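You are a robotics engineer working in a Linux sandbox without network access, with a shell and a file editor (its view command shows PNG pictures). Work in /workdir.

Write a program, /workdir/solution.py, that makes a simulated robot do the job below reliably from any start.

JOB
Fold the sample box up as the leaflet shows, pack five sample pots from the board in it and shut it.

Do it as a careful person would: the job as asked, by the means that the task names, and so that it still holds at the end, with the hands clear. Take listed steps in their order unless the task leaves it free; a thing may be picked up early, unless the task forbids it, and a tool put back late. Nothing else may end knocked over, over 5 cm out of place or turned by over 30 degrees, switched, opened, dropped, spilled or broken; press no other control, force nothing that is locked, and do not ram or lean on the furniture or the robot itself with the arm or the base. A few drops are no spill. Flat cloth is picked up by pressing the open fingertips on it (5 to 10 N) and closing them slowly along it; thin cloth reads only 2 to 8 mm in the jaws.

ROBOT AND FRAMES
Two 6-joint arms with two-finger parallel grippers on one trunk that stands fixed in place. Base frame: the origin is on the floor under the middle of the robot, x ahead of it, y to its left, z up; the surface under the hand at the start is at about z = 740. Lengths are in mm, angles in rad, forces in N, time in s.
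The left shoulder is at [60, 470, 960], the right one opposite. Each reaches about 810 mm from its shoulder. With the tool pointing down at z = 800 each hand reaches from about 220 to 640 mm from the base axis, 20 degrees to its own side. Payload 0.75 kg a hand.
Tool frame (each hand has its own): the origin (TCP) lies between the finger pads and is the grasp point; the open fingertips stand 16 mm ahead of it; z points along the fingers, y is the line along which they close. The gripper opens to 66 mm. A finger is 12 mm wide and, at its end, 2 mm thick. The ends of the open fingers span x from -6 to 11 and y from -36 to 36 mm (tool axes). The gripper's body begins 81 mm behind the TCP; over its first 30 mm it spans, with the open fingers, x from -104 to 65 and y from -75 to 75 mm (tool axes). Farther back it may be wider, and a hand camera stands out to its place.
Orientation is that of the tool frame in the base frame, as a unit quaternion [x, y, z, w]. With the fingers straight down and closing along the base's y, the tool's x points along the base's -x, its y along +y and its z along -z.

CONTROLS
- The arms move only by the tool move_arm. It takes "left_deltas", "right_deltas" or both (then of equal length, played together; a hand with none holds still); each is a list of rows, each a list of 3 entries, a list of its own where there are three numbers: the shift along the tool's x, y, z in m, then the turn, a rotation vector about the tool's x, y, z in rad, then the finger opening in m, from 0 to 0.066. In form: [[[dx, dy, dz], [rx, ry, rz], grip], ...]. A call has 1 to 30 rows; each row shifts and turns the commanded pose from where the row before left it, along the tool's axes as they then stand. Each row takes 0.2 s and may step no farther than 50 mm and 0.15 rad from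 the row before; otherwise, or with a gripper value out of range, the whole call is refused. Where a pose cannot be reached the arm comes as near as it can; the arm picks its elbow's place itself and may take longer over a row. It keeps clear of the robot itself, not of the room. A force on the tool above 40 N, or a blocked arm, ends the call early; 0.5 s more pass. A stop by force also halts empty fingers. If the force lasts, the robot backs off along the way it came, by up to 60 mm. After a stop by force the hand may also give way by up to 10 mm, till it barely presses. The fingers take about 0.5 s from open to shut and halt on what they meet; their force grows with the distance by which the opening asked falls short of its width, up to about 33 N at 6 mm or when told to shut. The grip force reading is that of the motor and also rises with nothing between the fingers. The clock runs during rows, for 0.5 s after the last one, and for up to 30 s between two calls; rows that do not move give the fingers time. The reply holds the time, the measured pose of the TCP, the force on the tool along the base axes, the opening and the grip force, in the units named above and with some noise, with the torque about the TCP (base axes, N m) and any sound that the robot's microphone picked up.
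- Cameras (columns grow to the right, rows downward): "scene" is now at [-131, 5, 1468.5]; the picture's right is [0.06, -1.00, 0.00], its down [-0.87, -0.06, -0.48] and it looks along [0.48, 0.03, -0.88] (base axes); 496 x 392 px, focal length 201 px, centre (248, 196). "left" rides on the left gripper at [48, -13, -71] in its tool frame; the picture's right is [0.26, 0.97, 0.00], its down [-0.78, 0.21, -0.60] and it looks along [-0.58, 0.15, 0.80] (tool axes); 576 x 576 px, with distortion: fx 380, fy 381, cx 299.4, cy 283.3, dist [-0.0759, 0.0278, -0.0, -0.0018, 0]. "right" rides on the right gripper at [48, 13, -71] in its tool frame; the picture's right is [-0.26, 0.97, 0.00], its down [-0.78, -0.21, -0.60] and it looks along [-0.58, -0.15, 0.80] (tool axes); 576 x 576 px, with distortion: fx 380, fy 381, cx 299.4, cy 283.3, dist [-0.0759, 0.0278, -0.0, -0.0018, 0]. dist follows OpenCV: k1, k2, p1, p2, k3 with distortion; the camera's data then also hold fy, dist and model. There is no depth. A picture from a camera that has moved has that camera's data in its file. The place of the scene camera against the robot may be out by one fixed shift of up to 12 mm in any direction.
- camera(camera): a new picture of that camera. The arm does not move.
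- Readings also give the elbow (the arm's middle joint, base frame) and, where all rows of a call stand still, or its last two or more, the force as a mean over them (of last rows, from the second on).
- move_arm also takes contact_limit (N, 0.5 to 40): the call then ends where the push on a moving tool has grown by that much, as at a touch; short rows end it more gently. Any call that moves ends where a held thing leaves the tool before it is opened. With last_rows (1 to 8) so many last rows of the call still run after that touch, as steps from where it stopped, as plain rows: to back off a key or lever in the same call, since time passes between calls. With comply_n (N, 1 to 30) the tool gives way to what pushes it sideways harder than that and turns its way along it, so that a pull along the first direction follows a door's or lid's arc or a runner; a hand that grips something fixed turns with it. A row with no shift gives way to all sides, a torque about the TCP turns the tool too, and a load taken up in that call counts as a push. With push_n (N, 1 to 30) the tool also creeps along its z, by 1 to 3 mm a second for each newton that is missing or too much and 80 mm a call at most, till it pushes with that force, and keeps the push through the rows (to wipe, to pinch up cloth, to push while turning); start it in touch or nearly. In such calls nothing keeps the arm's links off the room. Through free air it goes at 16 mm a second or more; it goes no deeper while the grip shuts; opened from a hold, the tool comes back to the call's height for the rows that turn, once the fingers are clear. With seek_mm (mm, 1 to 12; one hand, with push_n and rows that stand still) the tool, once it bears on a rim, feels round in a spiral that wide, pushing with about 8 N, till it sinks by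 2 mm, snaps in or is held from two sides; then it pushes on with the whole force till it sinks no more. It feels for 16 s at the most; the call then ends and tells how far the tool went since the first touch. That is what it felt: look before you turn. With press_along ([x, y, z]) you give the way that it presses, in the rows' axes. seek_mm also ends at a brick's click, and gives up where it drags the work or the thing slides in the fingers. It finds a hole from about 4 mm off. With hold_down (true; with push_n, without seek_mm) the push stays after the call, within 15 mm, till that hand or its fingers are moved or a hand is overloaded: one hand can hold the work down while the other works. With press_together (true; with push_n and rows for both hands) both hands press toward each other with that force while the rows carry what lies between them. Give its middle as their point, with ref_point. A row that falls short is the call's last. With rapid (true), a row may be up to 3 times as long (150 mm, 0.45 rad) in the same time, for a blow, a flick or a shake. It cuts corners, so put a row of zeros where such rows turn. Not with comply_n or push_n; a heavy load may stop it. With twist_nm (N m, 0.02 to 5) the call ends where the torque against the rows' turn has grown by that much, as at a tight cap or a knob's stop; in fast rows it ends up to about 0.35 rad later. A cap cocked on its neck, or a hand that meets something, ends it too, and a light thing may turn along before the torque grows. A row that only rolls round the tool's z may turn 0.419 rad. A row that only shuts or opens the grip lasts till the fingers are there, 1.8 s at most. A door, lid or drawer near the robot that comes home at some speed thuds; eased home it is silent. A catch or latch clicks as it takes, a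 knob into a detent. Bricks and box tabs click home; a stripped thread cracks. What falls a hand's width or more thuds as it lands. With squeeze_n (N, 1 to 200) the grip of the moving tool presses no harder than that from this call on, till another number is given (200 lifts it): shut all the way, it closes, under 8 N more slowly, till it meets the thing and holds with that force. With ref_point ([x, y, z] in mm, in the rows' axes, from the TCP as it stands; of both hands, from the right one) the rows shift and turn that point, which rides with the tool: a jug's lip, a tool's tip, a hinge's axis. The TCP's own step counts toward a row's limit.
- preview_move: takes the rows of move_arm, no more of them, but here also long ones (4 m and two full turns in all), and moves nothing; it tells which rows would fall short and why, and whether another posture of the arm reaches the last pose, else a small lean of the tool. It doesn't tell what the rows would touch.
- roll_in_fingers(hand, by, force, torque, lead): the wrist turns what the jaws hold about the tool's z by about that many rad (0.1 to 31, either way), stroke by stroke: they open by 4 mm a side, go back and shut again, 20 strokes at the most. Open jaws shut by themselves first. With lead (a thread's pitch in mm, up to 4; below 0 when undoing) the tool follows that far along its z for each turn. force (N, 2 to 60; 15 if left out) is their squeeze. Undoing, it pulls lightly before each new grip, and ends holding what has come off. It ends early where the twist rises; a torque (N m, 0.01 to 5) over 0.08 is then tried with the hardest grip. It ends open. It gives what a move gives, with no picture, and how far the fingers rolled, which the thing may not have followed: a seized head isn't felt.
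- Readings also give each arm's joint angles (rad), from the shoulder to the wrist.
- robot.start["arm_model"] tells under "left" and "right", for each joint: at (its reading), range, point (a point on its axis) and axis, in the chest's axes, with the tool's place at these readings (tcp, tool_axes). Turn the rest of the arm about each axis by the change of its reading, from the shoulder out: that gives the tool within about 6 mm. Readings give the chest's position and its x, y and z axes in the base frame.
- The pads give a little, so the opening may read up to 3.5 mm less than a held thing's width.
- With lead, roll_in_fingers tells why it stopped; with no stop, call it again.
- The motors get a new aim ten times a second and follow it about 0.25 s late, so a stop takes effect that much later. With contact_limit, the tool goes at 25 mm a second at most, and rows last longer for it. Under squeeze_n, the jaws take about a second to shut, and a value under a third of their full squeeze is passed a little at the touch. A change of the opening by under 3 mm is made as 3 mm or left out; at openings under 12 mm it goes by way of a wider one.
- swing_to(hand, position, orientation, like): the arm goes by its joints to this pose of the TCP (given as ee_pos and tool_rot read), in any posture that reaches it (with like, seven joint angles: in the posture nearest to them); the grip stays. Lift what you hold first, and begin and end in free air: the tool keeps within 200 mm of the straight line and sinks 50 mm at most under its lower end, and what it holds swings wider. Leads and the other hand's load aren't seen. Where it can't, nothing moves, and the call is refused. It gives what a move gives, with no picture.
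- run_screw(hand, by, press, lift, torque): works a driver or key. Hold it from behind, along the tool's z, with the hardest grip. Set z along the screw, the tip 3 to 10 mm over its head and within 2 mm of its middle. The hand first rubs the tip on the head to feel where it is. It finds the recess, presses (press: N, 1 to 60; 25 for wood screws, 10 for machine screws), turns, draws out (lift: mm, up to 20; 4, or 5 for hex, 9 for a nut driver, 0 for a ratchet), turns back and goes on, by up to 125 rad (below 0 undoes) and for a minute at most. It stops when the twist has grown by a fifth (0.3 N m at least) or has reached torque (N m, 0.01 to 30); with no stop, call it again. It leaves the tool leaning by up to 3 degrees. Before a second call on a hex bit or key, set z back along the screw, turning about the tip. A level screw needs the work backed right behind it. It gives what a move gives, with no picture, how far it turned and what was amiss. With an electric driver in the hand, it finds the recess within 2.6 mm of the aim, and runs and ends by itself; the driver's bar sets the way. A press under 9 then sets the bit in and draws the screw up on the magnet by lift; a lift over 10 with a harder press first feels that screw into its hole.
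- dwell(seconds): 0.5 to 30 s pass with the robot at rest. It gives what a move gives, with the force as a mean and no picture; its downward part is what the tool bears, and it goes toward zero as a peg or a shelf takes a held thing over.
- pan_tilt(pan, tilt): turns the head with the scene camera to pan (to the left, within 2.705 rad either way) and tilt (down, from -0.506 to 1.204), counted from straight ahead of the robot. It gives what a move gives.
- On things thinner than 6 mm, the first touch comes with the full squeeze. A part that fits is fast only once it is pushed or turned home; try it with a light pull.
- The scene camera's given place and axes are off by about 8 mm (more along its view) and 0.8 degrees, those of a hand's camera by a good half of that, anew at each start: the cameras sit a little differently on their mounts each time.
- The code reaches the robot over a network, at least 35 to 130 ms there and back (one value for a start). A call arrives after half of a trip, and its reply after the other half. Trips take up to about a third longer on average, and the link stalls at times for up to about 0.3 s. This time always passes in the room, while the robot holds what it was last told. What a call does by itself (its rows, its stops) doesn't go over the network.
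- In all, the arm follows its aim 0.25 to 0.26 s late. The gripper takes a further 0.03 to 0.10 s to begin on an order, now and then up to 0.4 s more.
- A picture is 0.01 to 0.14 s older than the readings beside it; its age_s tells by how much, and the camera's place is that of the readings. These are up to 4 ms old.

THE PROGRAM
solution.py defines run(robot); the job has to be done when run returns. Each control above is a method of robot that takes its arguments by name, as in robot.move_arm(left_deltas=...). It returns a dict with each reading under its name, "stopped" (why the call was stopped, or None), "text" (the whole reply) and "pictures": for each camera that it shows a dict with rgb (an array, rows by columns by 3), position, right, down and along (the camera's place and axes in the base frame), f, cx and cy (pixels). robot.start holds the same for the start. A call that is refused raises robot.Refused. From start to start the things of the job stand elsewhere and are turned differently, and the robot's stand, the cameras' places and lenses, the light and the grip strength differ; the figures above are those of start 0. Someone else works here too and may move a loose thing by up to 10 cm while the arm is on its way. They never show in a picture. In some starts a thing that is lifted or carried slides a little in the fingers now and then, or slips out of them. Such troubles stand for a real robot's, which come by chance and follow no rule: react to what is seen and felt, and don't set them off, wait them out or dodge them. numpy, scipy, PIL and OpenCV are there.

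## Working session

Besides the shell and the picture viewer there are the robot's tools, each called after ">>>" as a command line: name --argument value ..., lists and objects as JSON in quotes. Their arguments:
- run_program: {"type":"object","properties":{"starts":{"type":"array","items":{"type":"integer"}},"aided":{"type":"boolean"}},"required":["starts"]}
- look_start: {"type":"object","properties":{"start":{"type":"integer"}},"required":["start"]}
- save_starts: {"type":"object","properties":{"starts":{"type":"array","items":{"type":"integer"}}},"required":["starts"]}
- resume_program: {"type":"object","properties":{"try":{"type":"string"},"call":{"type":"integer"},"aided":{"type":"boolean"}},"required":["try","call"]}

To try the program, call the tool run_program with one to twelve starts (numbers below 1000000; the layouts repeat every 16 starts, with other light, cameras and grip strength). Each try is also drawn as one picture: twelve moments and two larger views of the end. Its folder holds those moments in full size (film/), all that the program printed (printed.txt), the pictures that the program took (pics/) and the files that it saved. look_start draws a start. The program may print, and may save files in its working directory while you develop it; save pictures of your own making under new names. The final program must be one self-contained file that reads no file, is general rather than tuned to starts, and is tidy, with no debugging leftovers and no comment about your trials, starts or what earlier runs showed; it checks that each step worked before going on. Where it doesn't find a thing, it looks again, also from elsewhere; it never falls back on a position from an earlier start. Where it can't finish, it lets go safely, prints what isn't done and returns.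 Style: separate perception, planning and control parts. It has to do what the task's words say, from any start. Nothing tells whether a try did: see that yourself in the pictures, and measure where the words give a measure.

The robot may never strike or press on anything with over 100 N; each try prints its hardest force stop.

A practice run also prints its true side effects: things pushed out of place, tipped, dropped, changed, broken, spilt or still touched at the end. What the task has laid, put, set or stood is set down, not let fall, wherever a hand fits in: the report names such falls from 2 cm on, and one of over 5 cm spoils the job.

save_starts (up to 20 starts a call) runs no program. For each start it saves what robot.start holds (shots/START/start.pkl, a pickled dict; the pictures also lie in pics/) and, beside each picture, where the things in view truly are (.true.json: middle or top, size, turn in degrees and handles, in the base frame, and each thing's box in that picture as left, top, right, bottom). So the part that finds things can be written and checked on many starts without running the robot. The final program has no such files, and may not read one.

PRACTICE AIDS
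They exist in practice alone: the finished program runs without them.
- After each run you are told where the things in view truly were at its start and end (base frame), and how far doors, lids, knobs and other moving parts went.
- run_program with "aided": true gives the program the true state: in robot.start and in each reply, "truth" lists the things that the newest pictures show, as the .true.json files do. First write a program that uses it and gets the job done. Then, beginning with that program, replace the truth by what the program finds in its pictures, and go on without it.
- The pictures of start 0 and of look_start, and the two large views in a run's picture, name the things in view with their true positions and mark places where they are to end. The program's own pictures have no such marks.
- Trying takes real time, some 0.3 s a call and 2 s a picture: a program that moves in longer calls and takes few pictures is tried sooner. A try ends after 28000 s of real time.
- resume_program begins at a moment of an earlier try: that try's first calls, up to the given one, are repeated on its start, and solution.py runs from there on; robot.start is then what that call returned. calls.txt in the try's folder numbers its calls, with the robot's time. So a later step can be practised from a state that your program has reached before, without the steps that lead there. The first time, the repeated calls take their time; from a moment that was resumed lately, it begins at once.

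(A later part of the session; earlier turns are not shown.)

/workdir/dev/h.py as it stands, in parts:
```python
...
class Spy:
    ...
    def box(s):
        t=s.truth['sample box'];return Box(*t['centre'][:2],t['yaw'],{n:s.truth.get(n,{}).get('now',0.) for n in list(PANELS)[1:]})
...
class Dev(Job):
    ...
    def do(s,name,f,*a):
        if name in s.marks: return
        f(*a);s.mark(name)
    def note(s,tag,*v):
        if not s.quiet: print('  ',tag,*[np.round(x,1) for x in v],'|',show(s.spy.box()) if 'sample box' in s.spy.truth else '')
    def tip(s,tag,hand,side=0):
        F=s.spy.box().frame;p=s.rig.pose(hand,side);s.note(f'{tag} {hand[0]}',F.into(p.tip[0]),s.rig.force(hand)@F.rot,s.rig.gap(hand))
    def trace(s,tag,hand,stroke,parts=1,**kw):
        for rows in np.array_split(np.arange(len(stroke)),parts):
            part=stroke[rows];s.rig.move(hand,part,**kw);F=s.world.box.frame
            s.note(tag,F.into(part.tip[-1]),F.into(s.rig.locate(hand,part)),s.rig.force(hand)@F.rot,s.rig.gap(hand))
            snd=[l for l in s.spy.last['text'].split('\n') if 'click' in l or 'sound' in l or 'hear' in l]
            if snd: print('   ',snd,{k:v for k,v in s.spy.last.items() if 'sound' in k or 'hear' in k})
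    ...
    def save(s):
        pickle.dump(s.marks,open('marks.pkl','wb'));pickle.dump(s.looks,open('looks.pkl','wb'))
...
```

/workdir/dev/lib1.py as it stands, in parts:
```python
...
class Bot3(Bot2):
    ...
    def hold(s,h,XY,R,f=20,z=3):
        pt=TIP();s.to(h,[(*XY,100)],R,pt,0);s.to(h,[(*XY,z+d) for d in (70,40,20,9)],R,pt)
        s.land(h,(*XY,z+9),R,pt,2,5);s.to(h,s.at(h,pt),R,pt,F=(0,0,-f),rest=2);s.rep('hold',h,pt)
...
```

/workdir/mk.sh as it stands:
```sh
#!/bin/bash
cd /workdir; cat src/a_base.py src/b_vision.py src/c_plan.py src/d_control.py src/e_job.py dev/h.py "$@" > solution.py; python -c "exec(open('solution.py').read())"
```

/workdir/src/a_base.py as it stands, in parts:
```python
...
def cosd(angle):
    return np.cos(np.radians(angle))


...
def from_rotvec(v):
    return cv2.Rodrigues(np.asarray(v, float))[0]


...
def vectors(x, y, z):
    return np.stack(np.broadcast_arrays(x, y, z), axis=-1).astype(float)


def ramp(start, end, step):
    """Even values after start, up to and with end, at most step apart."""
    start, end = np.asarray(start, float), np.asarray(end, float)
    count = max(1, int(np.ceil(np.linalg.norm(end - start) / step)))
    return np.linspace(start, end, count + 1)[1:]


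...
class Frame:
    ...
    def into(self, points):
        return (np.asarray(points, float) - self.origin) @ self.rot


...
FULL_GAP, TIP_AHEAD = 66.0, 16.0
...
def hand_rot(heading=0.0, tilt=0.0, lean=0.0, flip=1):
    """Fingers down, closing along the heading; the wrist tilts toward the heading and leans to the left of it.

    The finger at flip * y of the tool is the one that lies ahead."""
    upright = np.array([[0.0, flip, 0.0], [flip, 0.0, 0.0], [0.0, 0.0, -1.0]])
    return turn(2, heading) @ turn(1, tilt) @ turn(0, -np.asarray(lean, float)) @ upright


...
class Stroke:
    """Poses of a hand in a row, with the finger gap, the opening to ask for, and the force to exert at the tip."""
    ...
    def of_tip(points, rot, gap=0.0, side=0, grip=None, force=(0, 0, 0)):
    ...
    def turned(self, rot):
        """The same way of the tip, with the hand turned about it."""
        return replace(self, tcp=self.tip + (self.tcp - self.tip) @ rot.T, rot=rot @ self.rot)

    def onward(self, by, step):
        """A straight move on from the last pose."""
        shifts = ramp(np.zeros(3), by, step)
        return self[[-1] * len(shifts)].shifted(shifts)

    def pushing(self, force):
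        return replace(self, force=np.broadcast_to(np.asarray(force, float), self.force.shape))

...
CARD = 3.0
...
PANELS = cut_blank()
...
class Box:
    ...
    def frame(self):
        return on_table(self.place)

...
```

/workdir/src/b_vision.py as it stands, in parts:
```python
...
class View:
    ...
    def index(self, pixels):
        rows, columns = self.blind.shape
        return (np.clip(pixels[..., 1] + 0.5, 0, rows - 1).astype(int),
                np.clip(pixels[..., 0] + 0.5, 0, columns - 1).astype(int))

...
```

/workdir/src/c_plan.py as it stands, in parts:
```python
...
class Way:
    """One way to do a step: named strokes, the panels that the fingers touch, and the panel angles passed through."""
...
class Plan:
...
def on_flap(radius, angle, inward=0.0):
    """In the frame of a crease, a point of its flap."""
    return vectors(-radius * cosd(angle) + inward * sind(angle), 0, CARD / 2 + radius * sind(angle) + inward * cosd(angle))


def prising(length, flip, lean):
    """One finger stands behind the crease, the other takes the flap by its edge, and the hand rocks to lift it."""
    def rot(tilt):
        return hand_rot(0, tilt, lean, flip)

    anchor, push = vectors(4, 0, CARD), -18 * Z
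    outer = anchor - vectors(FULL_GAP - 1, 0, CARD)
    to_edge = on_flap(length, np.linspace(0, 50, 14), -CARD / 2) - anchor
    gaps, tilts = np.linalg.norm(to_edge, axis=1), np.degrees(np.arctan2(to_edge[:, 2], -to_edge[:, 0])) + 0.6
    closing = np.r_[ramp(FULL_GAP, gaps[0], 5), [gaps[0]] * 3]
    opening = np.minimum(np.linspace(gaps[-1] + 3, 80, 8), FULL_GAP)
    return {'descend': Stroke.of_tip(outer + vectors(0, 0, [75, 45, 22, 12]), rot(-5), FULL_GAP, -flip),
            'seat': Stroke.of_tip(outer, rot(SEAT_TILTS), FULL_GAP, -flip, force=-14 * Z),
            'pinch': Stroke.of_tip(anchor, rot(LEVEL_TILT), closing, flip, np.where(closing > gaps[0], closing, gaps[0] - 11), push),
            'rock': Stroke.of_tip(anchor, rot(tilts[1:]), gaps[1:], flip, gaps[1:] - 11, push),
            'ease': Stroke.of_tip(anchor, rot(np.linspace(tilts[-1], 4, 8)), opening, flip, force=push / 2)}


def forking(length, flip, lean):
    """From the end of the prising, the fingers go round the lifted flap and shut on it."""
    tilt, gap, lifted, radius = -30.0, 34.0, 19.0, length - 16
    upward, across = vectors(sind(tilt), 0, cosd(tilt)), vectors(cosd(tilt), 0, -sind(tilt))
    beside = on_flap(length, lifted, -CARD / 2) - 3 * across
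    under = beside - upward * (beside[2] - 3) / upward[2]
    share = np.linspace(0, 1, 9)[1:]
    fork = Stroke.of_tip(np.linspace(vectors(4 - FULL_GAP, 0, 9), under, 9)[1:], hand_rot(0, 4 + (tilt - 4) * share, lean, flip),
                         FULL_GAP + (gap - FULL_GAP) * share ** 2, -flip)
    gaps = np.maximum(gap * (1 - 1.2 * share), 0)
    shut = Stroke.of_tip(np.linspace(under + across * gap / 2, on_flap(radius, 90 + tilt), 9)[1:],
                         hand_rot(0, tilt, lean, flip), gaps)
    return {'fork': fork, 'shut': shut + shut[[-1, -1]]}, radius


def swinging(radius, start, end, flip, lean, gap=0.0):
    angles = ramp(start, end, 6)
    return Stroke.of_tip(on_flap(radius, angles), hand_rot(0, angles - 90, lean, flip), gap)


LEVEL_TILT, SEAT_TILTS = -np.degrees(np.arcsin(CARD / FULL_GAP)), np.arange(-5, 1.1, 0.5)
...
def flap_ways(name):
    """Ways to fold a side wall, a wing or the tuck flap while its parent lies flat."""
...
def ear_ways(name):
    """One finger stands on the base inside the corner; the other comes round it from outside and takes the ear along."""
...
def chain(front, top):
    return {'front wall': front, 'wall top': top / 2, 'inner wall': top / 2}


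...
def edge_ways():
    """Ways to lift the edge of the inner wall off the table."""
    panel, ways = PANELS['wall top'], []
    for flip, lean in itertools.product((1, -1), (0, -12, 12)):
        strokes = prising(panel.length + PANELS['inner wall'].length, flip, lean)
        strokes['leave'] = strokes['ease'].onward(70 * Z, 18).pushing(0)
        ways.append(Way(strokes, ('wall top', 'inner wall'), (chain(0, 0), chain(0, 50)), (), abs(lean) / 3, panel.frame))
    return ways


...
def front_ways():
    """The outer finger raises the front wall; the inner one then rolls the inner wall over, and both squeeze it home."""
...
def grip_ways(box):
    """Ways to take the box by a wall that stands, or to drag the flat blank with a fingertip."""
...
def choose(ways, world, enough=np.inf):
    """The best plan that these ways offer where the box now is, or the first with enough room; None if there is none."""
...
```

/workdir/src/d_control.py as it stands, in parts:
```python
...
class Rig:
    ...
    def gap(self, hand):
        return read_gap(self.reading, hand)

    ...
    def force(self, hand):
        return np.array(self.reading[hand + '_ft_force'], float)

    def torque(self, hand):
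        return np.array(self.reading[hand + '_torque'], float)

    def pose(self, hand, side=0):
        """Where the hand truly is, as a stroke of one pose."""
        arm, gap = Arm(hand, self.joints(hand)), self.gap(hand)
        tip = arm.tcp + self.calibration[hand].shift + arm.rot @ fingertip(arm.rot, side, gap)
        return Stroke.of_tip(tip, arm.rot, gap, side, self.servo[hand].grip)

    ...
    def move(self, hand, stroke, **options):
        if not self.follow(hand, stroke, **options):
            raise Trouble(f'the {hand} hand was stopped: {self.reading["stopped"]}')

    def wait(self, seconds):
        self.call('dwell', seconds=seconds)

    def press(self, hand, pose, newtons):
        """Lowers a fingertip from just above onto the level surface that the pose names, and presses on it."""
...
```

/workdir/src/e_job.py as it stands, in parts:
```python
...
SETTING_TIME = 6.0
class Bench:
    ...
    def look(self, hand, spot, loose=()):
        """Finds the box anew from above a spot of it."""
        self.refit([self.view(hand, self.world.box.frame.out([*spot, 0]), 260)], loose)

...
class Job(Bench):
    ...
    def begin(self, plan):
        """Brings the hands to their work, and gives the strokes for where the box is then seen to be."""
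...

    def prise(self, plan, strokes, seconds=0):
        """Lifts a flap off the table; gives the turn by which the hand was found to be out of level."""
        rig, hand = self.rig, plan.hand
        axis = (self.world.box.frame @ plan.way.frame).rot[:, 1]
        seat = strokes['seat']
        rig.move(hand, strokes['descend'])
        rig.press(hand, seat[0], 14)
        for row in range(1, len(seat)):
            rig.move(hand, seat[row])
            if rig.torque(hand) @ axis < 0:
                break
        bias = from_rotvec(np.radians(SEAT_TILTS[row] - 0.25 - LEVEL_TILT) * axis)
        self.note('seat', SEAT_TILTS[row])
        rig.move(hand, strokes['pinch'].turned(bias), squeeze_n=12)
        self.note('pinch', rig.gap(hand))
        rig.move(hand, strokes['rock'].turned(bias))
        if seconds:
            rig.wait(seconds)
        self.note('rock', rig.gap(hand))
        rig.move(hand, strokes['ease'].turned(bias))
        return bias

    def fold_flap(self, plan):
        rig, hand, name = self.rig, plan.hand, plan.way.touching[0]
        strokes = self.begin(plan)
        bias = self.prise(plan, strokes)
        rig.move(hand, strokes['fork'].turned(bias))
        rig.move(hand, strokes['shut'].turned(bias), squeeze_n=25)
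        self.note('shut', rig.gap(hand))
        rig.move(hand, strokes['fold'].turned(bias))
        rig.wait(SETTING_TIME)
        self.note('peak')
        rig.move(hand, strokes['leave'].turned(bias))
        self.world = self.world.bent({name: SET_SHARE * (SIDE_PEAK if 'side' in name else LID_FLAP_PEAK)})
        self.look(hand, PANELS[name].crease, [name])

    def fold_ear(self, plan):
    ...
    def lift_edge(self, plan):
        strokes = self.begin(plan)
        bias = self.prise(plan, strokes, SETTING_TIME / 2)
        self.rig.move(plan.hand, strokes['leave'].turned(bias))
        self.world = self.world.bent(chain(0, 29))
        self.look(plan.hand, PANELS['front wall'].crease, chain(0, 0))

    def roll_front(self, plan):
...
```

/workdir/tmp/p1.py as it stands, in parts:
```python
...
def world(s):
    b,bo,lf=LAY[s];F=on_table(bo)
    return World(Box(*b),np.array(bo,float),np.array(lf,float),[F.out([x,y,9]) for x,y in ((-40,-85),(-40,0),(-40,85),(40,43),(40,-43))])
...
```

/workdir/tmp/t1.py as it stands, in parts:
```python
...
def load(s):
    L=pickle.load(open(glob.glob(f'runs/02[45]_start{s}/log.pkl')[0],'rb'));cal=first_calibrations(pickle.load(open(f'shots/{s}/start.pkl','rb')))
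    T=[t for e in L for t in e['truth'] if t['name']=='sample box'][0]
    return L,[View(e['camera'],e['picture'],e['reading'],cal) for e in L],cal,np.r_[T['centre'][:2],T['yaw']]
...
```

```bash
cd /workdir && cat > dev/x1.py <<'E'
def run(robot):
    j=Dev(robot,27);j.cheat=True
    def pick(ways):
        p=choose(ways,j.world);print('  plan',p and (p.hand,round(p.merit),p.way.cost,p.hold and j.world.box.frame.into(p.hold.tip[0])));return p
    def slide(to):
        a=j.world.box.place;j.slide(pick(grip_ways(j.world.box)),ramp(a,to,5))
    try:
        j.do('survey',j.survey)
        j.do('drag',slide,(420,140,j.world.box.yaw))
        j.do('left side',lambda:j.fold_flap(pick(flap_ways('left side'))))
        j.do('s2',slide,(365,215,-97))
        j.do('right side',lambda:j.fold_flap(pick(flap_ways('right side'))))
        for n in ('left front ear','right front ear','left back ear','right back ear'): j.do(n,lambda:j.fold_ear(pick(ear_ways(n))))
        j.do('station',slide,(425,180,-125))
        j.do('edge',lambda:j.lift_edge(pick(edge_ways())))
        j.do('front',lambda:j.roll_front(pick(front_ways())))
    except Exception: traceback.print_exc(limit=-2)
    finally: j.save()
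E
./mk.sh dev/x1.py
```

```text
(no output)
```

>>> resume_program --try "027_start1" --call 66 --aided true

```text
start 1: the program ran to its end; ended at 488 s after 136 calls; force stops 0; side effects: none; picture: runs/029_start1/film.png
truly, at the start (base frame, mm): sample box middle [315.0, 136.0, 741.0], turned -98.0 degrees; sample pot middle [314.0, -292.0, 761.0], turned -177.0 degrees; sample box inside top [316.0, 135.0, 743.0], turned -98.0 degrees; sample pot middle [412.0, -152.0, 761.0], turned 115.0 degrees; sample pot middle [322.0, -141.0, 761.0], turned 132.0 degrees; sample pot middle [363.0, -222.0, 761.0], turned 149.0 degrees; sample pot middle [273.0, -211.0, 761.0], turned 166.0 degrees; sample box right side middle [297.0, 11.0, 741.0], turned to 0.0 degrees (shut 90.0, open 0.0); sample box right back ear middle [395.0, -3.0, 741.0], turned to 0.0 degrees (shut 90.0, open 0.0); sample box back wall middle [413.0, 122.0, 741.0], turned to -0.0 degrees (shut 90.0, open 0.0); sample box right lid wing middle [492.0, -6.0, 741.0], turned to 0.0 degrees (shut 90.0, open 0.0); sample box lid middle [505.0, 109.0, 741.0], turned to 0.0 degrees (shut 90.0, open 0.0); sample box front wall middle [217.0, 149.0, 741.0], turned to -0.0 degrees (shut 90.0, open 0.0); board middle [330.0, -199.0, 744.0], turned 145.0 degrees; sample box left side middle [332.0, 260.0, 741.0], turned to 0.0 degrees (shut 90.0, open 0.0); sample box left back ear middle [429.0, 247.0, 741.0], turned to 0.0 degrees (shut 90.0, open 0.0)
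truly, at the end (base frame, mm): sample box middle [437.0, 181.0, 742.0], turned -124.0 degrees; sample pot middle [314.0, -292.0, 761.0], turned -177.0 degrees; sample box inside top [438.0, 180.0, 743.0], turned -124.0 degrees; sample pot middle [412.0, -152.0, 761.0], turned 115.0 degrees; sample pot middle [322.0, -141.0, 761.0], turned 132.0 degrees; sample pot middle [363.0, -222.0, 761.0], turned 149.0 degrees; sample pot middle [273.0, -211.0, 761.0], turned 166.0 degrees; sample box left front ear middle [416.0, 295.0, 774.0], turned to 69.3 degrees (shut 90.0, open 0.0); sample box inner wall middle [317.0, 262.0, 760.0], turned to 52.5 degrees (shut 90.0, open 0.0); sample box front wall middle [355.0, 236.0, 742.0], turned to -0.3 degrees (shut 90.0, open 0.0); sample box wall top middle [332.0, 252.0, 742.0], turned to -0.4 degrees (shut 90.0, open 0.0); sample box left side middle [498.0, 271.0, 765.0], turned to 72.2 degrees (shut 90.0, open 0.0); sample box right front ear middle [284.0, 133.0, 747.0], turned to 0.4 degrees (shut 90.0, open 0.0); sample box left back ear middle [550.0, 206.0, 773.0], turned to 71.5 degrees (shut 90.0, open 0.0); sample box right side middle [366.0, 77.0, 746.0], turned to 10.7 degrees (shut 90.0, open 0.0); sample box back wall middle [519.0, 125.0, 742.0], turned to -0.0 degrees (shut 90.0, open 0.0)
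truly, parts that move: sample box right side turns from 90 (shut) to 0 (open) degrees: 0 at the start, 0 to 10.7 on the way, 10.7 at the end; sample box right back ear turns from 90 (shut) to 0 (open) degrees: 0 at the start, 0 to 0.8 on the way, 0.8 at the end; sample box back wall turns from 90 (shut) to 0 (open) degrees: -0 at the start, -0.7 to 0.1 on the way, -0 at the end; sample box right lid wing turns from 90 (shut) to 0 (open) degrees: 0 at the start, 0 to 0.4 on the way, -0 at the end; sample box lid turns from 90 (shut) to 0 (open) degrees: 0 at the start, 0 to 0.2 on the way, 0.1 at the end; sample box front wall turns from 90 (shut) to 0 (open) degrees: -0 at the start, -0.4 to 10.5 on the way, -0.3 at the end; sample box left side turns from 90 (shut) to 0 (open) degrees: 0 at the start, 0 to 75 on the way, 72.2 at the end; sample box left back ear turns from 90 (shut) to 0 (open) degrees: 0 at the start, 0 to 123 on the way, 71.5 at the end
2
   fit 155 l [-2.5 -3.7 -0.7] LBE:+5
== station call 155 t 383 [ 432.  182. -124.] RS:11 LS:72 LFE:69 LBE:72
  plan ('left', 16, 4.0, None)
   fit 158 l [-3.8 -2.4 -0.4] 
   seat -2.5 | [ 432.  182. -124.] RS:11 LS:72 LFE:69 LBE:72
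   pinch 49.0 | [ 432.  182. -124.] RS:11 LS:72 LFE:69 LBE:72
   rock 44.1 | [ 432.  182. -124.] RS:11 WT:4 IW:45 LS:72 LFE:69 LBE:72
   fit 173 l [-2.4 -2.5 -0.4] RS:-3 WT:+11 IW:-10
== edge call 173 t 414 [ 436.  179. -124.] RS:11 IW:21 LS:72 LFE:69 LBE:72
  plan ('left', 20, 0.0, array([116., 175.,   3.]))
   fit 177 l [-2.8 -0.3 -0.5] LS:+5
   raise [   0.  -162.    24.5] [   1.3 -167.7   23.8] [ 0.1 -5.5 -1.7] 65.9 | [ 436.  180. -124.] RS:11 WT:4 IW:29 LS:72 LFE:69 LBE:72
   raise [  -0.  -132.7   43. ] [   1.2 -134.5   43.4] [-0.3 -7.4  3.7] 65.9 | [ 436.  180. -124.] RS:11 WT:11 IW:72 LS:72 LFE:69 LBE:72
   raise [ -0.  -98.8  49. ] [  1.1 -99.9  49.4] [ 0.1 -8.5  0.5] 65.9 | [ 437.  180. -124.] RS:11 FW:10 WT:11 IW:107 LS:72 LFE:69 LBE:72
   raise [ -0. -75.  42.] [  0.2 -72.2  44.1] [ 0.5 -5.   0.7] 65.9 | [ 437.  180. -124.] RS:11 IW:52 LS:72 LFE:69 LBE:72
   return [  -0. -136.   75.] [  -0.4 -137.8   75.6] [-0.2  1.   2. ] 19.8 | [ 437.  181. -124.] RS:11 IW:52 LS:72 LFE:69 LBE:72
   roll [  -0.  -109.3   69.3] [   0.  -110.4   69.3] [ 0.4 -3.6  1. ] 43.7 | [ 437.  181. -124.] RS:11 IW:52 LS:72 LFE:69 LBE:72
   roll [ -0. -76.  70.] [  0.7 -73.2  70.9] [-0.6 -2.3  1.4] 65.9 | [ 437.  181. -124.] RS:11 IW:52 LS:72 LFE:69 LBE:72
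   roll [ -0. -52.  58.] [ -0.3 -54.4  53.6] [ 0.3 -2.8  1.9] 65.9 | [ 437.  181. -124.] RS:11 IW:52 LS:72 LFE:69 LBE:72
   roll [ -0. -46.  26.] [ -0.6 -48.9  21. ] [-0.8 -1.1  2. ] 65.9 | [ 437.  181. -124.] RS:11 IW:52 LS:72 LFE:69 LBE:72
   squeeze [ -0.  -75.7  21.2] [ -0.  -76.9  21.8] [-0.6 -3.1  2.2] 42.2 | [ 437.  181. -124.] RS:11 IW:52 LS:72 LFE:69 LBE:72
   squeeze [ -0.  -73.2  17.6] [  0.2 -73.2  17.4] [-0.4 -3.9  0.4] 24.3 | [ 437.  181. -124.] RS:11 IW:52 LS:72 LFE:69 LBE:72
   squeeze [ -0.  -70.7  14. ] [  0.2 -71.7  13.8] [-0.2 -4.   2.7] 6.7 | [ 437.  181. -124.] RS:11 IW:52 LS:72 LFE:69 LBE:72
   squeeze [ -0.  -70.7  14. ] [ -1.2 -71.   13.9] [-0.5 -3.1  2.1] 0.0 | [ 437.  181. -124.] RS:11 IW:52 LS:72 LFE:69 LBE:72
   leave [ -0.  -70.7  90. ] [ -0.4 -72.   88.7] [-0.7  0.5 -2.1] 35.9 | [ 437.  181. -124.] RS:11 IW:52 LS:72 LFE:69 LBE:72
   fit 202 l [-1.8 -3.3 -0.3] FW:+88 WT:+91 IW:+38 LS:+6
== front call 202 t 487 [ 437.  181. -124.] RS:11 IW:52 LS:72 LFE:69 LBE:72
```

```bash
cd /workdir && head -48 runs/029_start1/printed.txt
```

```text
resume left side 173.8 173.9
  plan ('left', 20, 0.0, None)
   fit 69 l [-2.5  4.9 -2.1] LS:+8
   held 1.9 | [ 423.  140. -100.] LS:72
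   fit 76 l [-2.2 -2.5 -0.5] 
== s2 call 76 t 192 [368. 217. -96.] LS:74
  plan ('left', 17, 2.75, None)
   fit 79 l [-1.3 -1.5 -0.9] 
   seat -1.5 | [368. 217. -96.] LS:74
   pinch 56.4 | [368. 216. -96.] LS:74
   rock 41.0 | [368. 218. -97.] RS:10 LS:74
   shut 0.0 | [373. 234. -99.] RS:11 LS:73
   peak | [373. 234. -99.] RS:11 LS:73
   fit 99 l [-2.5 -2.6 -0.6] RS:+50
== right side call 99 t 238 [373. 234. -99.] RS:11 LS:73
  plan ('left', 20, 0.0, None)
   fit 102 l [-1.8 -2.4 -0.6] 
   down | [373. 234. -99.] RS:11 LS:73
   peak 2.1 | [373. 234. -99.] RS:11 LS:75 LFE:120
   fit 110 l [-0.5 -1.8 -0. ] 
== left front ear call 110 t 268 [375. 234. -99.] RS:11 LS:73 LFE:70
  plan ('left', 20, 0.0, None)
   fit 114 l [-1.4 -1.5 -0.2] RS:-4
   down | [375. 234. -99.] RS:11 LS:73 LFE:70
   peak 0.0 | [374. 235. -99.] RS:11 LS:73 LFE:70
   fit 122 l [-2.5 -1.1 -0. ] RS:-10 RFE:+67
== right front ear call 122 t 300 [379. 232. -99.] RS:11 LS:73 LFE:70
  plan ('left', 20, 0.0, None)
   fit 126 l [-3.3 -3.4 -0.1] 
   down | [379. 232. -99.] RS:11 LS:73 LFE:70
   peak 2.3 | [377. 233. -99.] RS:11 LS:75 LFE:70 LBE:123
   fit 134 l [-0.8 -3.2 -0. ] 
== left back ear call 134 t 333 [374. 235. -99.] RS:11 LS:72 LFE:69 LBE:72
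  plan ('left', 20, 0.0, None)
   fit 137 l [-3.7 -1.7 -0.7] 
   down | [374. 235. -99.] RS:11 LS:72 LFE:69 LBE:72
   peak 0.0 | [377. 234. -99.] RS:11 LS:72 LFE:69 LBE:72
   fit 145 l [-2.2 -3.  -0.4] RS:+4 RBE:+70
== right back ear call 145 t 363 [371. 232. -99.] RS:11 LS:72 LFE:69 LBE:72
  plan ('left', 20, 0.0, None)
   fit 148 l [-3.4 -3.2  0.2] 
   held 2.1 | [371. 232. -99.] RS:11 LS:72 LFE:69 LBE:72
   fit 155 l [-2.5 -3.7 -0.7] LBE:+5
== station call 155 t 383 [ 432.  182. -124.] RS:11 LS:72 LFE:69 LBE:72
  plan ('left', 16, 4.0, None)
   fit 158 l [-3.8 -2.4 -0.4] 
   seat -2.5 | [ 432.  182. -124.] RS:11 LS:72 LFE:69 LBE:72
   pinch 49.0 | [ 432.  182. -124.] RS:11 LS:72 LFE:69 LBE:72
```

```bash
cd /workdir && python - <<'E'
import json
T=json.load(open('shots/7/pics/000_scene.true.json')) if __import__('os').path.exists('shots/7/pics/000_scene.true.json') else None
import glob
print(glob.glob('shots/7/**/*',recursive=True))
for f in glob.glob('shots/7/**/*.true.json',recursive=True):
    T=json.load(open(f));T=T if isinstance(T,list) else T.get('things',T)
    for t in T:
        if any(k in t['name'] for k in ('top','inner','front wall','lid flap')): print({k:v for k,v in t.items() if k!='box'})
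E
cat > dev/x2.py <<'E'
def run(robot):
    j=Dev(robot,29);j.cheat=True;rig=j.rig
    def pick(ways):
        p=choose(ways,j.world);print('  plan',p and (p.hand,round(p.merit),p.way.cost));return p
    try:
        plan=pick(flap_ways('right side'));st=j.begin(plan);hand=plan.hand;F=j.world.box.frame@plan.way.frame
        def rep(tag):
            p=rig.pose(hand);g=rig.gap(hand);tips=sorted([F.into(rig.pose(hand,s).tip[0]) for s in(1,-1)],key=lambda t:t[0])
            j.note(tag,tips[0][[0,2]],tips[1][[0,2]],(rig.force(hand)@F.rot)[[0,2]],10*rig.torque(hand)@F.rot[:,1],g,rig.reading[hand+'_grip_force'])
        rig.move(hand,st['descend']);rep('down');rig.press(hand,st['seat'][0],14);rep('press')
        for row in range(1,len(SEAT_TILTS)):
            rig.move(hand,st['seat'][row]);rep(f'seat {SEAT_TILTS[row]}')
        bias=from_rotvec(np.radians(.85)*F.rot[:,1])
        for k in range(len(st['pinch'])): rig.move(hand,st['pinch'][k].turned(bias),squeeze_n=12);rep('pinch')
        for k in range(0,len(st['rock']),2): rig.move(hand,st['rock'][k:k+2].turned(bias));rep('rock')
    except Exception: traceback.print_exc(limit=-2)
    finally: j.save()
E
./mk.sh dev/x2.py
```

```text
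['shots/7/start.pkl', 'shots/7/pics', 'shots/7/pics/000_scene.png', 'shots/7/pics/000_left.json', 'shots/7/pics/000_left.png', 'shots/7/pics/000_scene.json', 'shots/7/pics/000_scene.true.json', 'shots/7/pics/000_right.true.json', 'shots/7/pics/000_right.png', 'shots/7/pics/000_left.true.json', 'shots/7/pics/000_right.json']
{'name': 'sample box front wall', 'centre': [305.0, 288.0, 741.0], 'moves': 'turns', 'axis': [0.11, 0.99, 0.0], 'pivot': [330.0, 285.0, 741.0], 'now': -0.0, 'shut_open': [90.0, 0.0]}
{'name': 'sample box wall top', 'centre': [278.0, 291.0, 741.0], 'moves': 'turns', 'axis': [0.11, 0.99, 0.0], 'pivot': [281.0, 291.0, 741.0], 'now': -0.0, 'shut_open': [90.0, 0.0]}
{'name': 'sample box inner wall', 'centre': [251.0, 294.0, 741.0], 'handles': [[234.0, 296.0, 741.0]], 'moves': 'turns', 'axis': [0.11, 0.99, 0.0], 'pivot': [274.0, 291.0, 741.0], 'now': -0.0, 'shut_open': [90.0, 0.0]}
{'name': 'sample box front wall', 'centre': [305.0, 288.0, 741.0], 'moves': 'turns', 'axis': [0.11, 0.99, 0.0], 'pivot': [330.0, 285.0, 741.0], 'now': -0.0, 'shut_open': [90.0, 0.0]}
{'name': 'sample box wall top', 'centre': [278.0, 291.0, 741.0], 'moves': 'turns', 'axis': [0.11, 0.99, 0.0], 'pivot': [281.0, 291.0, 741.0], 'now': -0.0, 'shut_open': [90.0, 0.0]}
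{'name': 'sample box inner wall', 'centre': [251.0, 294.0, 741.0], 'handles': [[234.0, 296.0, 741.0]], 'moves': 'turns', 'axis': [0.11, 0.99, 0.0], 'pivot': [274.0, 291.0, 741.0], 'now': -0.0, 'shut_open': [90.0, 0.0]}
{'name': 'sample box front wall', 'centre': [305.0, 288.0, 741.0], 'moves': 'turns', 'axis': [0.11, 0.99, 0.0], 'pivot': [330.0, 285.0, 741.0], 'now': -0.0, 'shut_open': [90.0, 0.0]}
{'name': 'sample box wall top', 'centre': [278.0, 291.0, 741.0], 'moves': 'turns', 'axis': [0.11, 0.99, 0.0], 'pivot': [281.0, 291.0, 741.0], 'now': -0.0, 'shut_open': [90.0, 0.0]}
{'name': 'sample box inner wall', 'centre': [251.0, 294.0, 741.0], 'handles': [[234.0, 296.0, 741.0]], 'moves': 'turns', 'axis': [0.11, 0.99, 0.0], 'pivot': [274.0, 291.0, 741.0], 'now': -0.0, 'shut_open': [90.0, 0.0]}
```

>>> resume_program --try "029_start1" --call 76 --aided true

```text
start 1: the program ran to its end; ended at 225 s after 30 calls; force stops 0; side effects: sample box is still touched; picture: runs/030_start1/film.png
truly, at the start (base frame, mm): sample box middle [315.0, 136.0, 741.0], turned -98.0 degrees; sample pot middle [314.0, -292.0, 761.0], turned -177.0 degrees; sample box inside top [316.0, 135.0, 743.0], turned -98.0 degrees; sample pot middle [412.0, -152.0, 761.0], turned 115.0 degrees; sample pot middle [322.0, -141.0, 761.0], turned 132.0 degrees; sample pot middle [363.0, -222.0, 761.0], turned 149.0 degrees; sample pot middle [273.0, -211.0, 761.0], turned 166.0 degrees; sample box right side middle [297.0, 11.0, 741.0], turned to 0.0 degrees (shut 90.0, open 0.0); sample box right back ear middle [395.0, -3.0, 741.0], turned to 0.0 degrees (shut 90.0, open 0.0); sample box back wall middle [413.0, 122.0, 741.0], turned to -0.0 degrees (shut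 90.0, open 0.0); sample box right lid wing middle [492.0, -6.0, 741.0], turned to 0.0 degrees (shut 90.0, open 0.0); sample box lid middle [505.0, 109.0, 741.0], turned to 0.0 degrees (shut 90.0, open 0.0); sample box front wall middle [217.0, 149.0, 741.0], turned to -0.0 degrees (shut 90.0, open 0.0); board middle [330.0, -199.0, 744.0], turned 145.0 degrees; sample box left side middle [332.0, 260.0, 741.0], turned to 0.0 degrees (shut 90.0, open 0.0); sample box left back ear middle [429.0, 247.0, 741.0], turned to 0.0 degrees (shut 90.0, open 0.0)
truly, at the end (base frame, mm): sample box middle [368.0, 216.0, 741.0], turned -97.0 degrees; sample pot middle [314.0, -292.0, 761.0], turned -177.0 degrees; sample box inside top [370.0, 216.0, 743.0], turned -97.0 degrees; sample pot middle [412.0, -152.0, 761.0], turned 115.0 degrees; sample pot middle [322.0, -141.0, 761.0], turned 132.0 degrees; sample pot middle [363.0, -222.0, 761.0], turned 149.0 degrees; sample pot middle [273.0, -211.0, 761.0], turned 166.0 degrees; sample box right side middle [353.0, 91.0, 744.0], turned to 6.4 degrees (shut 90.0, open 0.0); sample box right front ear middle [254.0, 103.0, 744.0], turned to 0.5 degrees (shut 90.0, open 0.0); sample box right back ear middle [451.0, 80.0, 744.0], turned to 0.0 degrees (shut 90.0, open 0.0); sample box front wall middle [270.0, 228.0, 742.0], turned to 0.3 degrees (shut 90.0, open 0.0); sample box wall top middle [242.0, 231.0, 742.0], turned to -0.0 degrees (shut 90.0, open 0.0); sample box back wall middle [466.0, 205.0, 742.0], turned to 0.0 degrees (shut 90.0, open 0.0); sample box inner wall middle [215.0, 234.0, 742.0], turned to -0.0 degrees (shut 90.0, open 0.0); sample box left side middle [380.0, 324.0, 765.0], turned to 73.5 degrees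 (shut 90.0, open 0.0); sample box right lid wing middle [548.0, 79.0, 742.0], turned to 0.1 degrees (shut 90.0, open 0.0)
truly, parts that move: sample box right side turns from 90 (shut) to 0 (open) degrees: 0 at the start, 0 to 17.5 on the way, 6.4 at the end; sample box right back ear turns from 90 (shut) to 0 (open) degrees: 0 at the start, 0 to 0 on the way, 0 at the end; sample box back wall turns from 90 (shut) to 0 (open) degrees: -0 at the start, -0.5 to -0 on the way, 0 at the end; sample box right lid wing turns from 90 (shut) to 0 (open) degrees: 0 at the start, 0 to 0.1 on the way, 0.1 at the end; sample box lid turns from 90 (shut) to 0 (open) degrees: 0 at the start, 0 to 0.2 on the way, 0.2 at the end; sample box front wall turns from 90 (shut) to 0 (open) degrees: -0 at the start, -0 to 0.4 on the way, 0.3 at the end; sample box left side turns from 90 (shut) to 0 (open) degrees: 0 at the start, 0 to 73.9 on the way, 73.5 at the end; sample box left back ear turns from 90 (shut) to 0 (open) degrees: 0 at the start, 0 to 0 on the way, 0 at the end
resume s2 192.1 192.2
  plan ('left', 17, 2.75)
   fit 79 l [-2.  -1.3 -0.2] 
   down [-59.3   9.8] [ 6.1 15.9] [-0.3  1.6] -0.7 65.7 0.1 | [368. 217. -97.] LS:74
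   press [-57.    0.1] [7.1 6.5] [ 7.7 27.2] 8.0 64.4 0.0 | [368. 217. -97.] LS:74
   seat -4.5 [-57.    0.1] [7. 6.] [ 4.7 25.1] 5.8 64.2 0.0 | [368. 217. -97.] LS:74
   seat -4.0 [-57.    0.1] [7.6 5.6] [ 3.8 18.6] 3.9 64.8 0.0 | [368. 217. -97.] LS:74
   seat -3.5 [-56.9  -0.1] [7.9 4.8] [ 2.4 13.9] 3.2 65.0 0.2 | [368. 217. -97.] LS:74
   seat -3.0 [-57.   -0.1] [7.9 4.2] [ 2.6 15.6] 3.4 65.0 0.0 | [368. 217. -97.] LS:74
   seat -2.5 [-57.2  -0.2] [7.7 3.5] [ 1.7 15.5] 3.4 65.0 0.0 | [368. 217. -97.] LS:74
   seat -2.0 [-57.1  -0.3] [7.8 2.8] [ 2.3 15.1] 3.1 65.0 0.1 | [368. 217. -97.] LS:74
   seat -1.5 [-58.1   0. ] [7.7 2.7] [ 0.2 15.3] -7.0 65.9 0.6 | [368. 217. -97.] LS:74
   seat -1.0 [-58.1   0.7] [7.8 2.7] [-0.7 14.4] -6.8 65.9 0.3 | [368. 217. -97.] LS:74
   seat -0.5 [-58.2   1.3] [7.7 2.8] [ 0.  16.6] -7.5 65.9 0.7 | [368. 217. -97.] LS:74
   seat 0.0 [-58.1   2.3] [7.8 3. ] [ 0.7 17.3] -7.1 65.9 0.3 | [368. 217. -97.] LS:74
   seat 0.5 [-58.1   2.3] [7.8 3. ] [ 0.4 17.4] -7.9 65.9 0.7 | [368. 217. -97.] LS:74
   seat 1.0 [-58.1   3.1] [7.8 3. ] [ 0.6 17.9] -8.0 65.9 0.5 | [368. 217. -97.] LS:74
   pinch [-54.8   0.2] [7.3 2.8] [ 7.9 25.2] -7.8 62.1 3.1 | [368. 217. -97.] LS:74
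   pinch [-50.9   0.4] [6.6 2.7] [ 1.2 20.5] -7.3 57.6 1.0 | [368. 216. -97.] LS:74
   pinch [-50.2   0.6] [6.6 2.7] [-2.3 14.3] -4.3 56.8 9.8 | [368. 216. -97.] LS:74
   pinch [-50.2   0.7] [6.6 2.8] [-1.6 13.1] -4.8 56.8 9.7 | [368. 216. -97.] LS:74
   pinch [-50.2   0.7] [6.6 2.8] [-1.8 13.1] -5.4 56.8 9.5 | [368. 216. -97.] LS:74
   pinch [-50.2   0.7] [6.6 2.8] [-2.1 13. ] -4.7 56.8 9.9 | [368. 216. -97.] LS:74
   rock [-49.5   8.1] [6.7 3. ] [-2.6 12.5] -5.7 56.4 9.5 | [368. 216. -97.] RS:9 LS:74
   rock [-48.3  14.9] [6.4 3. ] [-1.4 14.8] -6.7 56.0 10.0 | [368. 216. -97.] RS:18 LS:74
   rock [-37.1  16.7] [1.5 3.2] [-0.8  6.6] -1.0 40.9 0.0 | [368. 216. -97.] RS:6 LS:74
   rock [-35.1  21.5] [1.4 3.4] [ 0.4 12.8] -2.7 40.7 0.0 | [368. 216. -97.] RS:6 LS:74
   rock [-32.8  26.5] [1.  4.1] [-2.1  9.1] -1.5 40.5 0.0 | [368. 216. -97.] RS:6 LS:74
   rock [-28.7  30.4] [1.1 4.4] [ 0.8 19.1] -2.5 39.5 0.0 | [368. 216. -97.] RS:6 LS:74
   rock [-27.   32.3] [1.1 4.6] [ 1.6 20.5] -2.7 39.5 0.1 | [368. 216. -97.] RS:6 LS:74
```

```bash
cd /workdir && python - <<'E'
p='src/c_plan.py';s=open(p).read()
i=s.index('def prising');j=s.index('def forking')
s=s[:i]+'''def prising(length, flip, lean, pumps=((0, 14), (7, 48))):
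    """One finger stands behind the crease, the other takes the flap by its edge, and the hand rocks to lift it.

    Each pump, from one angle of the flap to another, lets the next one take the edge higher up on the finger."""
    def rot(tilt):
        return hand_rot(0, tilt, lean, flip)

    anchor, push = vectors(4, 0, CARD), -24 * Z
    outer = anchor - vectors(FULL_GAP - 1, 0, CARD)
    strokes = {'descend': Stroke.of_tip(outer + vectors(0, 0, [75, 45, 22, 12]), rot(-5), FULL_GAP, -flip),
               'seat': Stroke.of_tip(outer, rot(SEAT_TILTS), FULL_GAP, -flip, force=-14 * Z)}
    for number, (start, end) in enumerate(pumps):
        to_edge = on_flap(length, np.r_[start, ramp(start, end, 4)], -CARD / 2) - anchor
        slopes = np.degrees(np.arctan2(to_edge[:, 2], -to_edge[:, 0]))
        tilts = slopes - slopes[0] + LEVEL_TILT + min(number, 1) * 1.5
        gaps = np.linalg.norm(to_edge, axis=1) * cosd(slopes - tilts)
        closing = np.r_[FULL_GAP, ramp(FULL_GAP, gaps[0], 5), [gaps[0]] * 3]
        opening = np.minimum(gaps[-1] + 3 + 5 * np.arange(len(tilts) // 2 + 3), FULL_GAP)
        strokes[f'pinch {number}'] = Stroke.of_tip(anchor, rot(tilts[0]), closing, flip,
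                                                   np.where(closing > gaps[0], closing, gaps[0] - 11), push)
        strokes[f'rock {number}'] = Stroke.of_tip(anchor, rot(tilts[1:]), gaps[1:], flip, gaps[1:] - 11, push)
        strokes[f'ease {number}'] = Stroke.of_tip(anchor, rot(np.linspace(tilts[-1], 2, len(opening))), opening, flip, force=push / 2)
    return strokes


'''+s[j:]
s=s.replace("strokes['ease'].onward","strokes['ease 1'].onward")
open(p,'w').write(s)
p='src/e_job.py';s=open(p).read()
i=s.index("        rig.move(hand, strokes['pinch']");j=s.index("        return bias")
s=s[:i]+'''        for number in range(sum(name.startswith('pinch') for name in strokes)):
            rig.move(hand, strokes[f'pinch {number}'].turned(bias), squeeze_n=11)
            pinched = rig.gap(hand)
            rig.move(hand, strokes[f'rock {number}'].turned(bias))
            rig.wait(1.5)
            self.note('rock', pinched, rig.gap(hand))
            rig.move(hand, strokes[f'ease {number}'].turned(bias))
            self.note('eased')
'''+s[j:]
s=s.replace("def prise(self, plan, strokes, seconds=0):","def prise(self, plan, strokes):").replace("strokes, SETTING_TIME / 2)","strokes)")
open(p,'w').write(s)
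E
cat > dev/x2.py <<'E'
def run(robot):
    j=Dev(robot,29);j.cheat=True;rig=j.rig
    def pick(ways):
        p=choose(ways,j.world);print('  plan',p and (p.hand,round(p.merit),p.way.cost,p.hold and j.world.box.frame.into(p.hold.tip[0])));return p
    def slide(to):
        a=j.world.box.place;j.slide(pick(grip_ways(j.world.box)),ramp(a,to,5))
    def inner():
        ways=[]
        for flip in (1,-1):
            L=52.2;fork,radius=forking(L,flip,0)
            st={**prising(L,flip,0),**fork,'fold':swinging(radius,60,128,flip,0)}
            angles, share = np.linspace(128, 172, 12), np.linspace(0, 1, 12)
            press = Stroke.of_tip(on_flap(radius + 2, angles, -CARD / 2),hand_rot(0, 38 * (1 - share) ** 1.5, 0, flip), 20, -flip, force=-6 * Z)
            st['press']=press[[0,0]]+press
            back = Stroke.of_tip(on_flap(radius + 2, ramp(172, 85, 10), -CARD), hand_rot(0, 0, 0, flip), 34, -flip)
            st['leave']=back+back.onward(60*Z,20)
            ways.append(Way(st,('wall top','inner wall'),frame=PANELS['wall top'].frame))
        plan=pick(ways);st=j.begin(plan);hand=plan.hand;bias=j.prise(plan,st)
        j.trace('fork',hand,st['fork'].turned(bias));j.trace('shut',hand,st['shut'].turned(bias),squeeze_n=25)
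        j.trace('fold',hand,st['fold'].turned(bias),3);j.trace('press',hand,st['press'].turned(bias),3);rig.wait(6);j.note('peak')
        j.trace('leave',hand,st['leave'].turned(bias));j.look(hand,(0,-74))
    def front():
        ways=[]
        for flip in (1,-1):
            st=prising(54,flip,0,((0,20),(10,50),(28,75)));st['leave']=st['ease 2'].onward(90*Z,18).pushing(0)
            ways.append(Way(st,tuple(chain(0,0))+('left front ear','right front ear'),frame=PANELS['front wall'].frame))
        plan=pick(ways);st=j.begin(plan);hand=plan.hand;bias=j.prise(plan,st);j.trace('leave',hand,st['leave']);j.look(hand,(0,-74))
    try:
        j.do('right side',lambda:j.fold_flap(pick(flap_ways('right side'))))
        for n in ('left front ear','right front ear','left back ear','right back ear'): j.do(n,lambda:j.fold_ear(pick(ear_ways(n))))
        j.do('station',slide,(470,175,-125))
        j.do('inner',inner)
        j.do('front',front)
    except Exception: traceback.print_exc(limit=-2)
    finally: j.save()
E
./mk.sh dev/x2.py
```

```text
(no output)
```

>>> resume_program --try "029_start1" --call 76 --aided true

```text
start 1: the program ran to its end; ended at 222 s after 20 calls; force stops 1, the hardest at 45 N; side effects: none; picture: runs/031_start1/film.png
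truly, at the start (base frame, mm): sample box middle [315.0, 136.0, 741.0], turned -98.0 degrees; sample pot middle [314.0, -292.0, 761.0], turned -177.0 degrees; sample box inside top [316.0, 135.0, 743.0], turned -98.0 degrees; sample pot middle [412.0, -152.0, 761.0], turned 115.0 degrees; sample pot middle [322.0, -141.0, 761.0], turned 132.0 degrees; sample pot middle [363.0, -222.0, 761.0], turned 149.0 degrees; sample pot middle [273.0, -211.0, 761.0], turned 166.0 degrees; sample box right side middle [297.0, 11.0, 741.0], turned to 0.0 degrees (shut 90.0, open 0.0); sample box right back ear middle [395.0, -3.0, 741.0], turned to 0.0 degrees (shut 90.0, open 0.0); sample box back wall middle [413.0, 122.0, 741.0], turned to -0.0 degrees (shut 90.0, open 0.0); sample box right lid wing middle [492.0, -6.0, 741.0], turned to 0.0 degrees (shut 90.0, open 0.0); sample box lid middle [505.0, 109.0, 741.0], turned to 0.0 degrees (shut 90.0, open 0.0); sample box front wall middle [217.0, 149.0, 741.0], turned to -0.0 degrees (shut 90.0, open 0.0); board middle [330.0, -199.0, 744.0], turned 145.0 degrees; sample box left side middle [332.0, 260.0, 741.0], turned to 0.0 degrees (shut 90.0, open 0.0); sample box left back ear middle [429.0, 247.0, 741.0], turned to 0.0 degrees (shut 90.0, open 0.0)
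truly, at the end (base frame, mm): sample box middle [368.0, 215.0, 741.0], turned -97.0 degrees; sample pot middle [314.0, -292.0, 761.0], turned -177.0 degrees; sample box inside top [370.0, 215.0, 743.0], turned -97.0 degrees; sample pot middle [412.0, -152.0, 761.0], turned 115.0 degrees; sample pot middle [322.0, -141.0, 761.0], turned 132.0 degrees; sample pot middle [363.0, -222.0, 761.0], turned 149.0 degrees; sample pot middle [273.0, -211.0, 761.0], turned 166.0 degrees; sample box right side middle [354.0, 90.0, 743.0], turned to 2.5 degrees (shut 90.0, open 0.0); sample box right front ear middle [254.0, 102.0, 743.0], turned to 0.5 degrees (shut 90.0, open 0.0); sample box right back ear middle [451.0, 79.0, 743.0], turned to 0.0 degrees (shut 90.0, open 0.0); sample box front wall middle [270.0, 227.0, 742.0], turned to 0.3 degrees (shut 90.0, open 0.0); sample box wall top middle [242.0, 230.0, 742.0], turned to -0.0 degrees (shut 90.0, open 0.0); sample box back wall middle [466.0, 204.0, 742.0], turned to 0.0 degrees (shut 90.0, open 0.0); sample box inner wall middle [215.0, 233.0, 742.0], turned to -0.0 degrees (shut 90.0, open 0.0); sample box left side middle [381.0, 323.0, 765.0], turned to 73.5 degrees (shut 90.0, open 0.0); sample box right lid wing middle [549.0, 78.0, 742.0], turned to 0.1 degrees (shut 90.0, open 0.0)
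truly, parts that move: sample box right side turns from 90 (shut) to 0 (open) degrees: 0 at the start, 0 to 16 on the way, 2.5 at the end; sample box right back ear turns from 90 (shut) to 0 (open) degrees: 0 at the start, 0 to 0 on the way, 0 at the end; sample box back wall turns from 90 (shut) to 0 (open) degrees: -0 at the start, -0.3 to -0 on the way, 0 at the end; sample box right lid wing turns from 90 (shut) to 0 (open) degrees: 0 at the start, 0 to 0.1 on the way, 0.1 at the end; sample box lid turns from 90 (shut) to 0 (open) degrees: 0 at the start, 0 to 0 on the way, 0 at the end; sample box front wall turns from 90 (shut) to 0 (open) degrees: -0 at the start, -0 to 0.3 on the way, 0.3 at the end; sample box left side turns from 90 (shut) to 0 (open) degrees: 0 at the start, 0 to 73.5 on the way, 73.5 at the end; sample box left back ear turns from 90 (shut) to 0 (open) degrees: 0 at the start, 0 to 0 on the way, 0 at the end
resume s2 192.1 192.2
  plan ('left', 17, 2.75, None)
   fit 79 l [-2.1 -1.1 -0.1] 
   seat -1.5 | [368. 217. -97.] LS:74
   rock 57.6 56.6 | [368. 217. -97.] RS:16 LS:74
   eased | [368. 217. -97.] RS:2 LS:74
   rock 57.4 37.6 | [368. 215. -97.] RS:2 LS:74
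   STOP 96 move_arm stopped in row 2 (left hand): the force on the tool passed its limit at 45 N (the readings are from after the stop); the commanded pose is now the measured one
Traceback (most recent call last):
  File "solution.py", line 1497, in prise
    rig.move(hand, strokes[f'ease {number}'].turned(bias))
    ~~~~~~~~^^^^^^^^^^^^^^^^^^^^^^^^^^^^^^^^^^^^^^^^^^^^^^
  File "solution.py", line 1360, in move
    raise Trouble(f'the {hand} hand was stopped: {self.reading["stopped"]}')
<run_path>.Trouble: the left hand was stopped: stopped in row 2 (left hand): the force on the tool passed its limit at 45 N (the readings are from after the stop); the commanded pose is now the measured one
```

```bash
cd /workdir && python - <<'E'
p='src/c_plan.py';s=open(p).read()
s=s.replace("pumps=((0, 14), (7, 48))","pumps=((0, 21), (7, 48))").replace("-24 * Z","-20 * Z").replace(" + min(number, 1) * 1.5"," + start / 20").replace("opening, flip, force=push / 2)","opening, flip, force=push / 3)")
open(p,'w').write(s)
p='src/e_job.py';s=open(p).read()
s=s.replace("SEAT_TILTS[row] - 0.25 - LEVEL_TILT","SEAT_TILTS[row] - 0.6 - LEVEL_TILT")
open(p,'w').write(s)
E
./mk.sh dev/x2.py
```

```text
(no output)
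```

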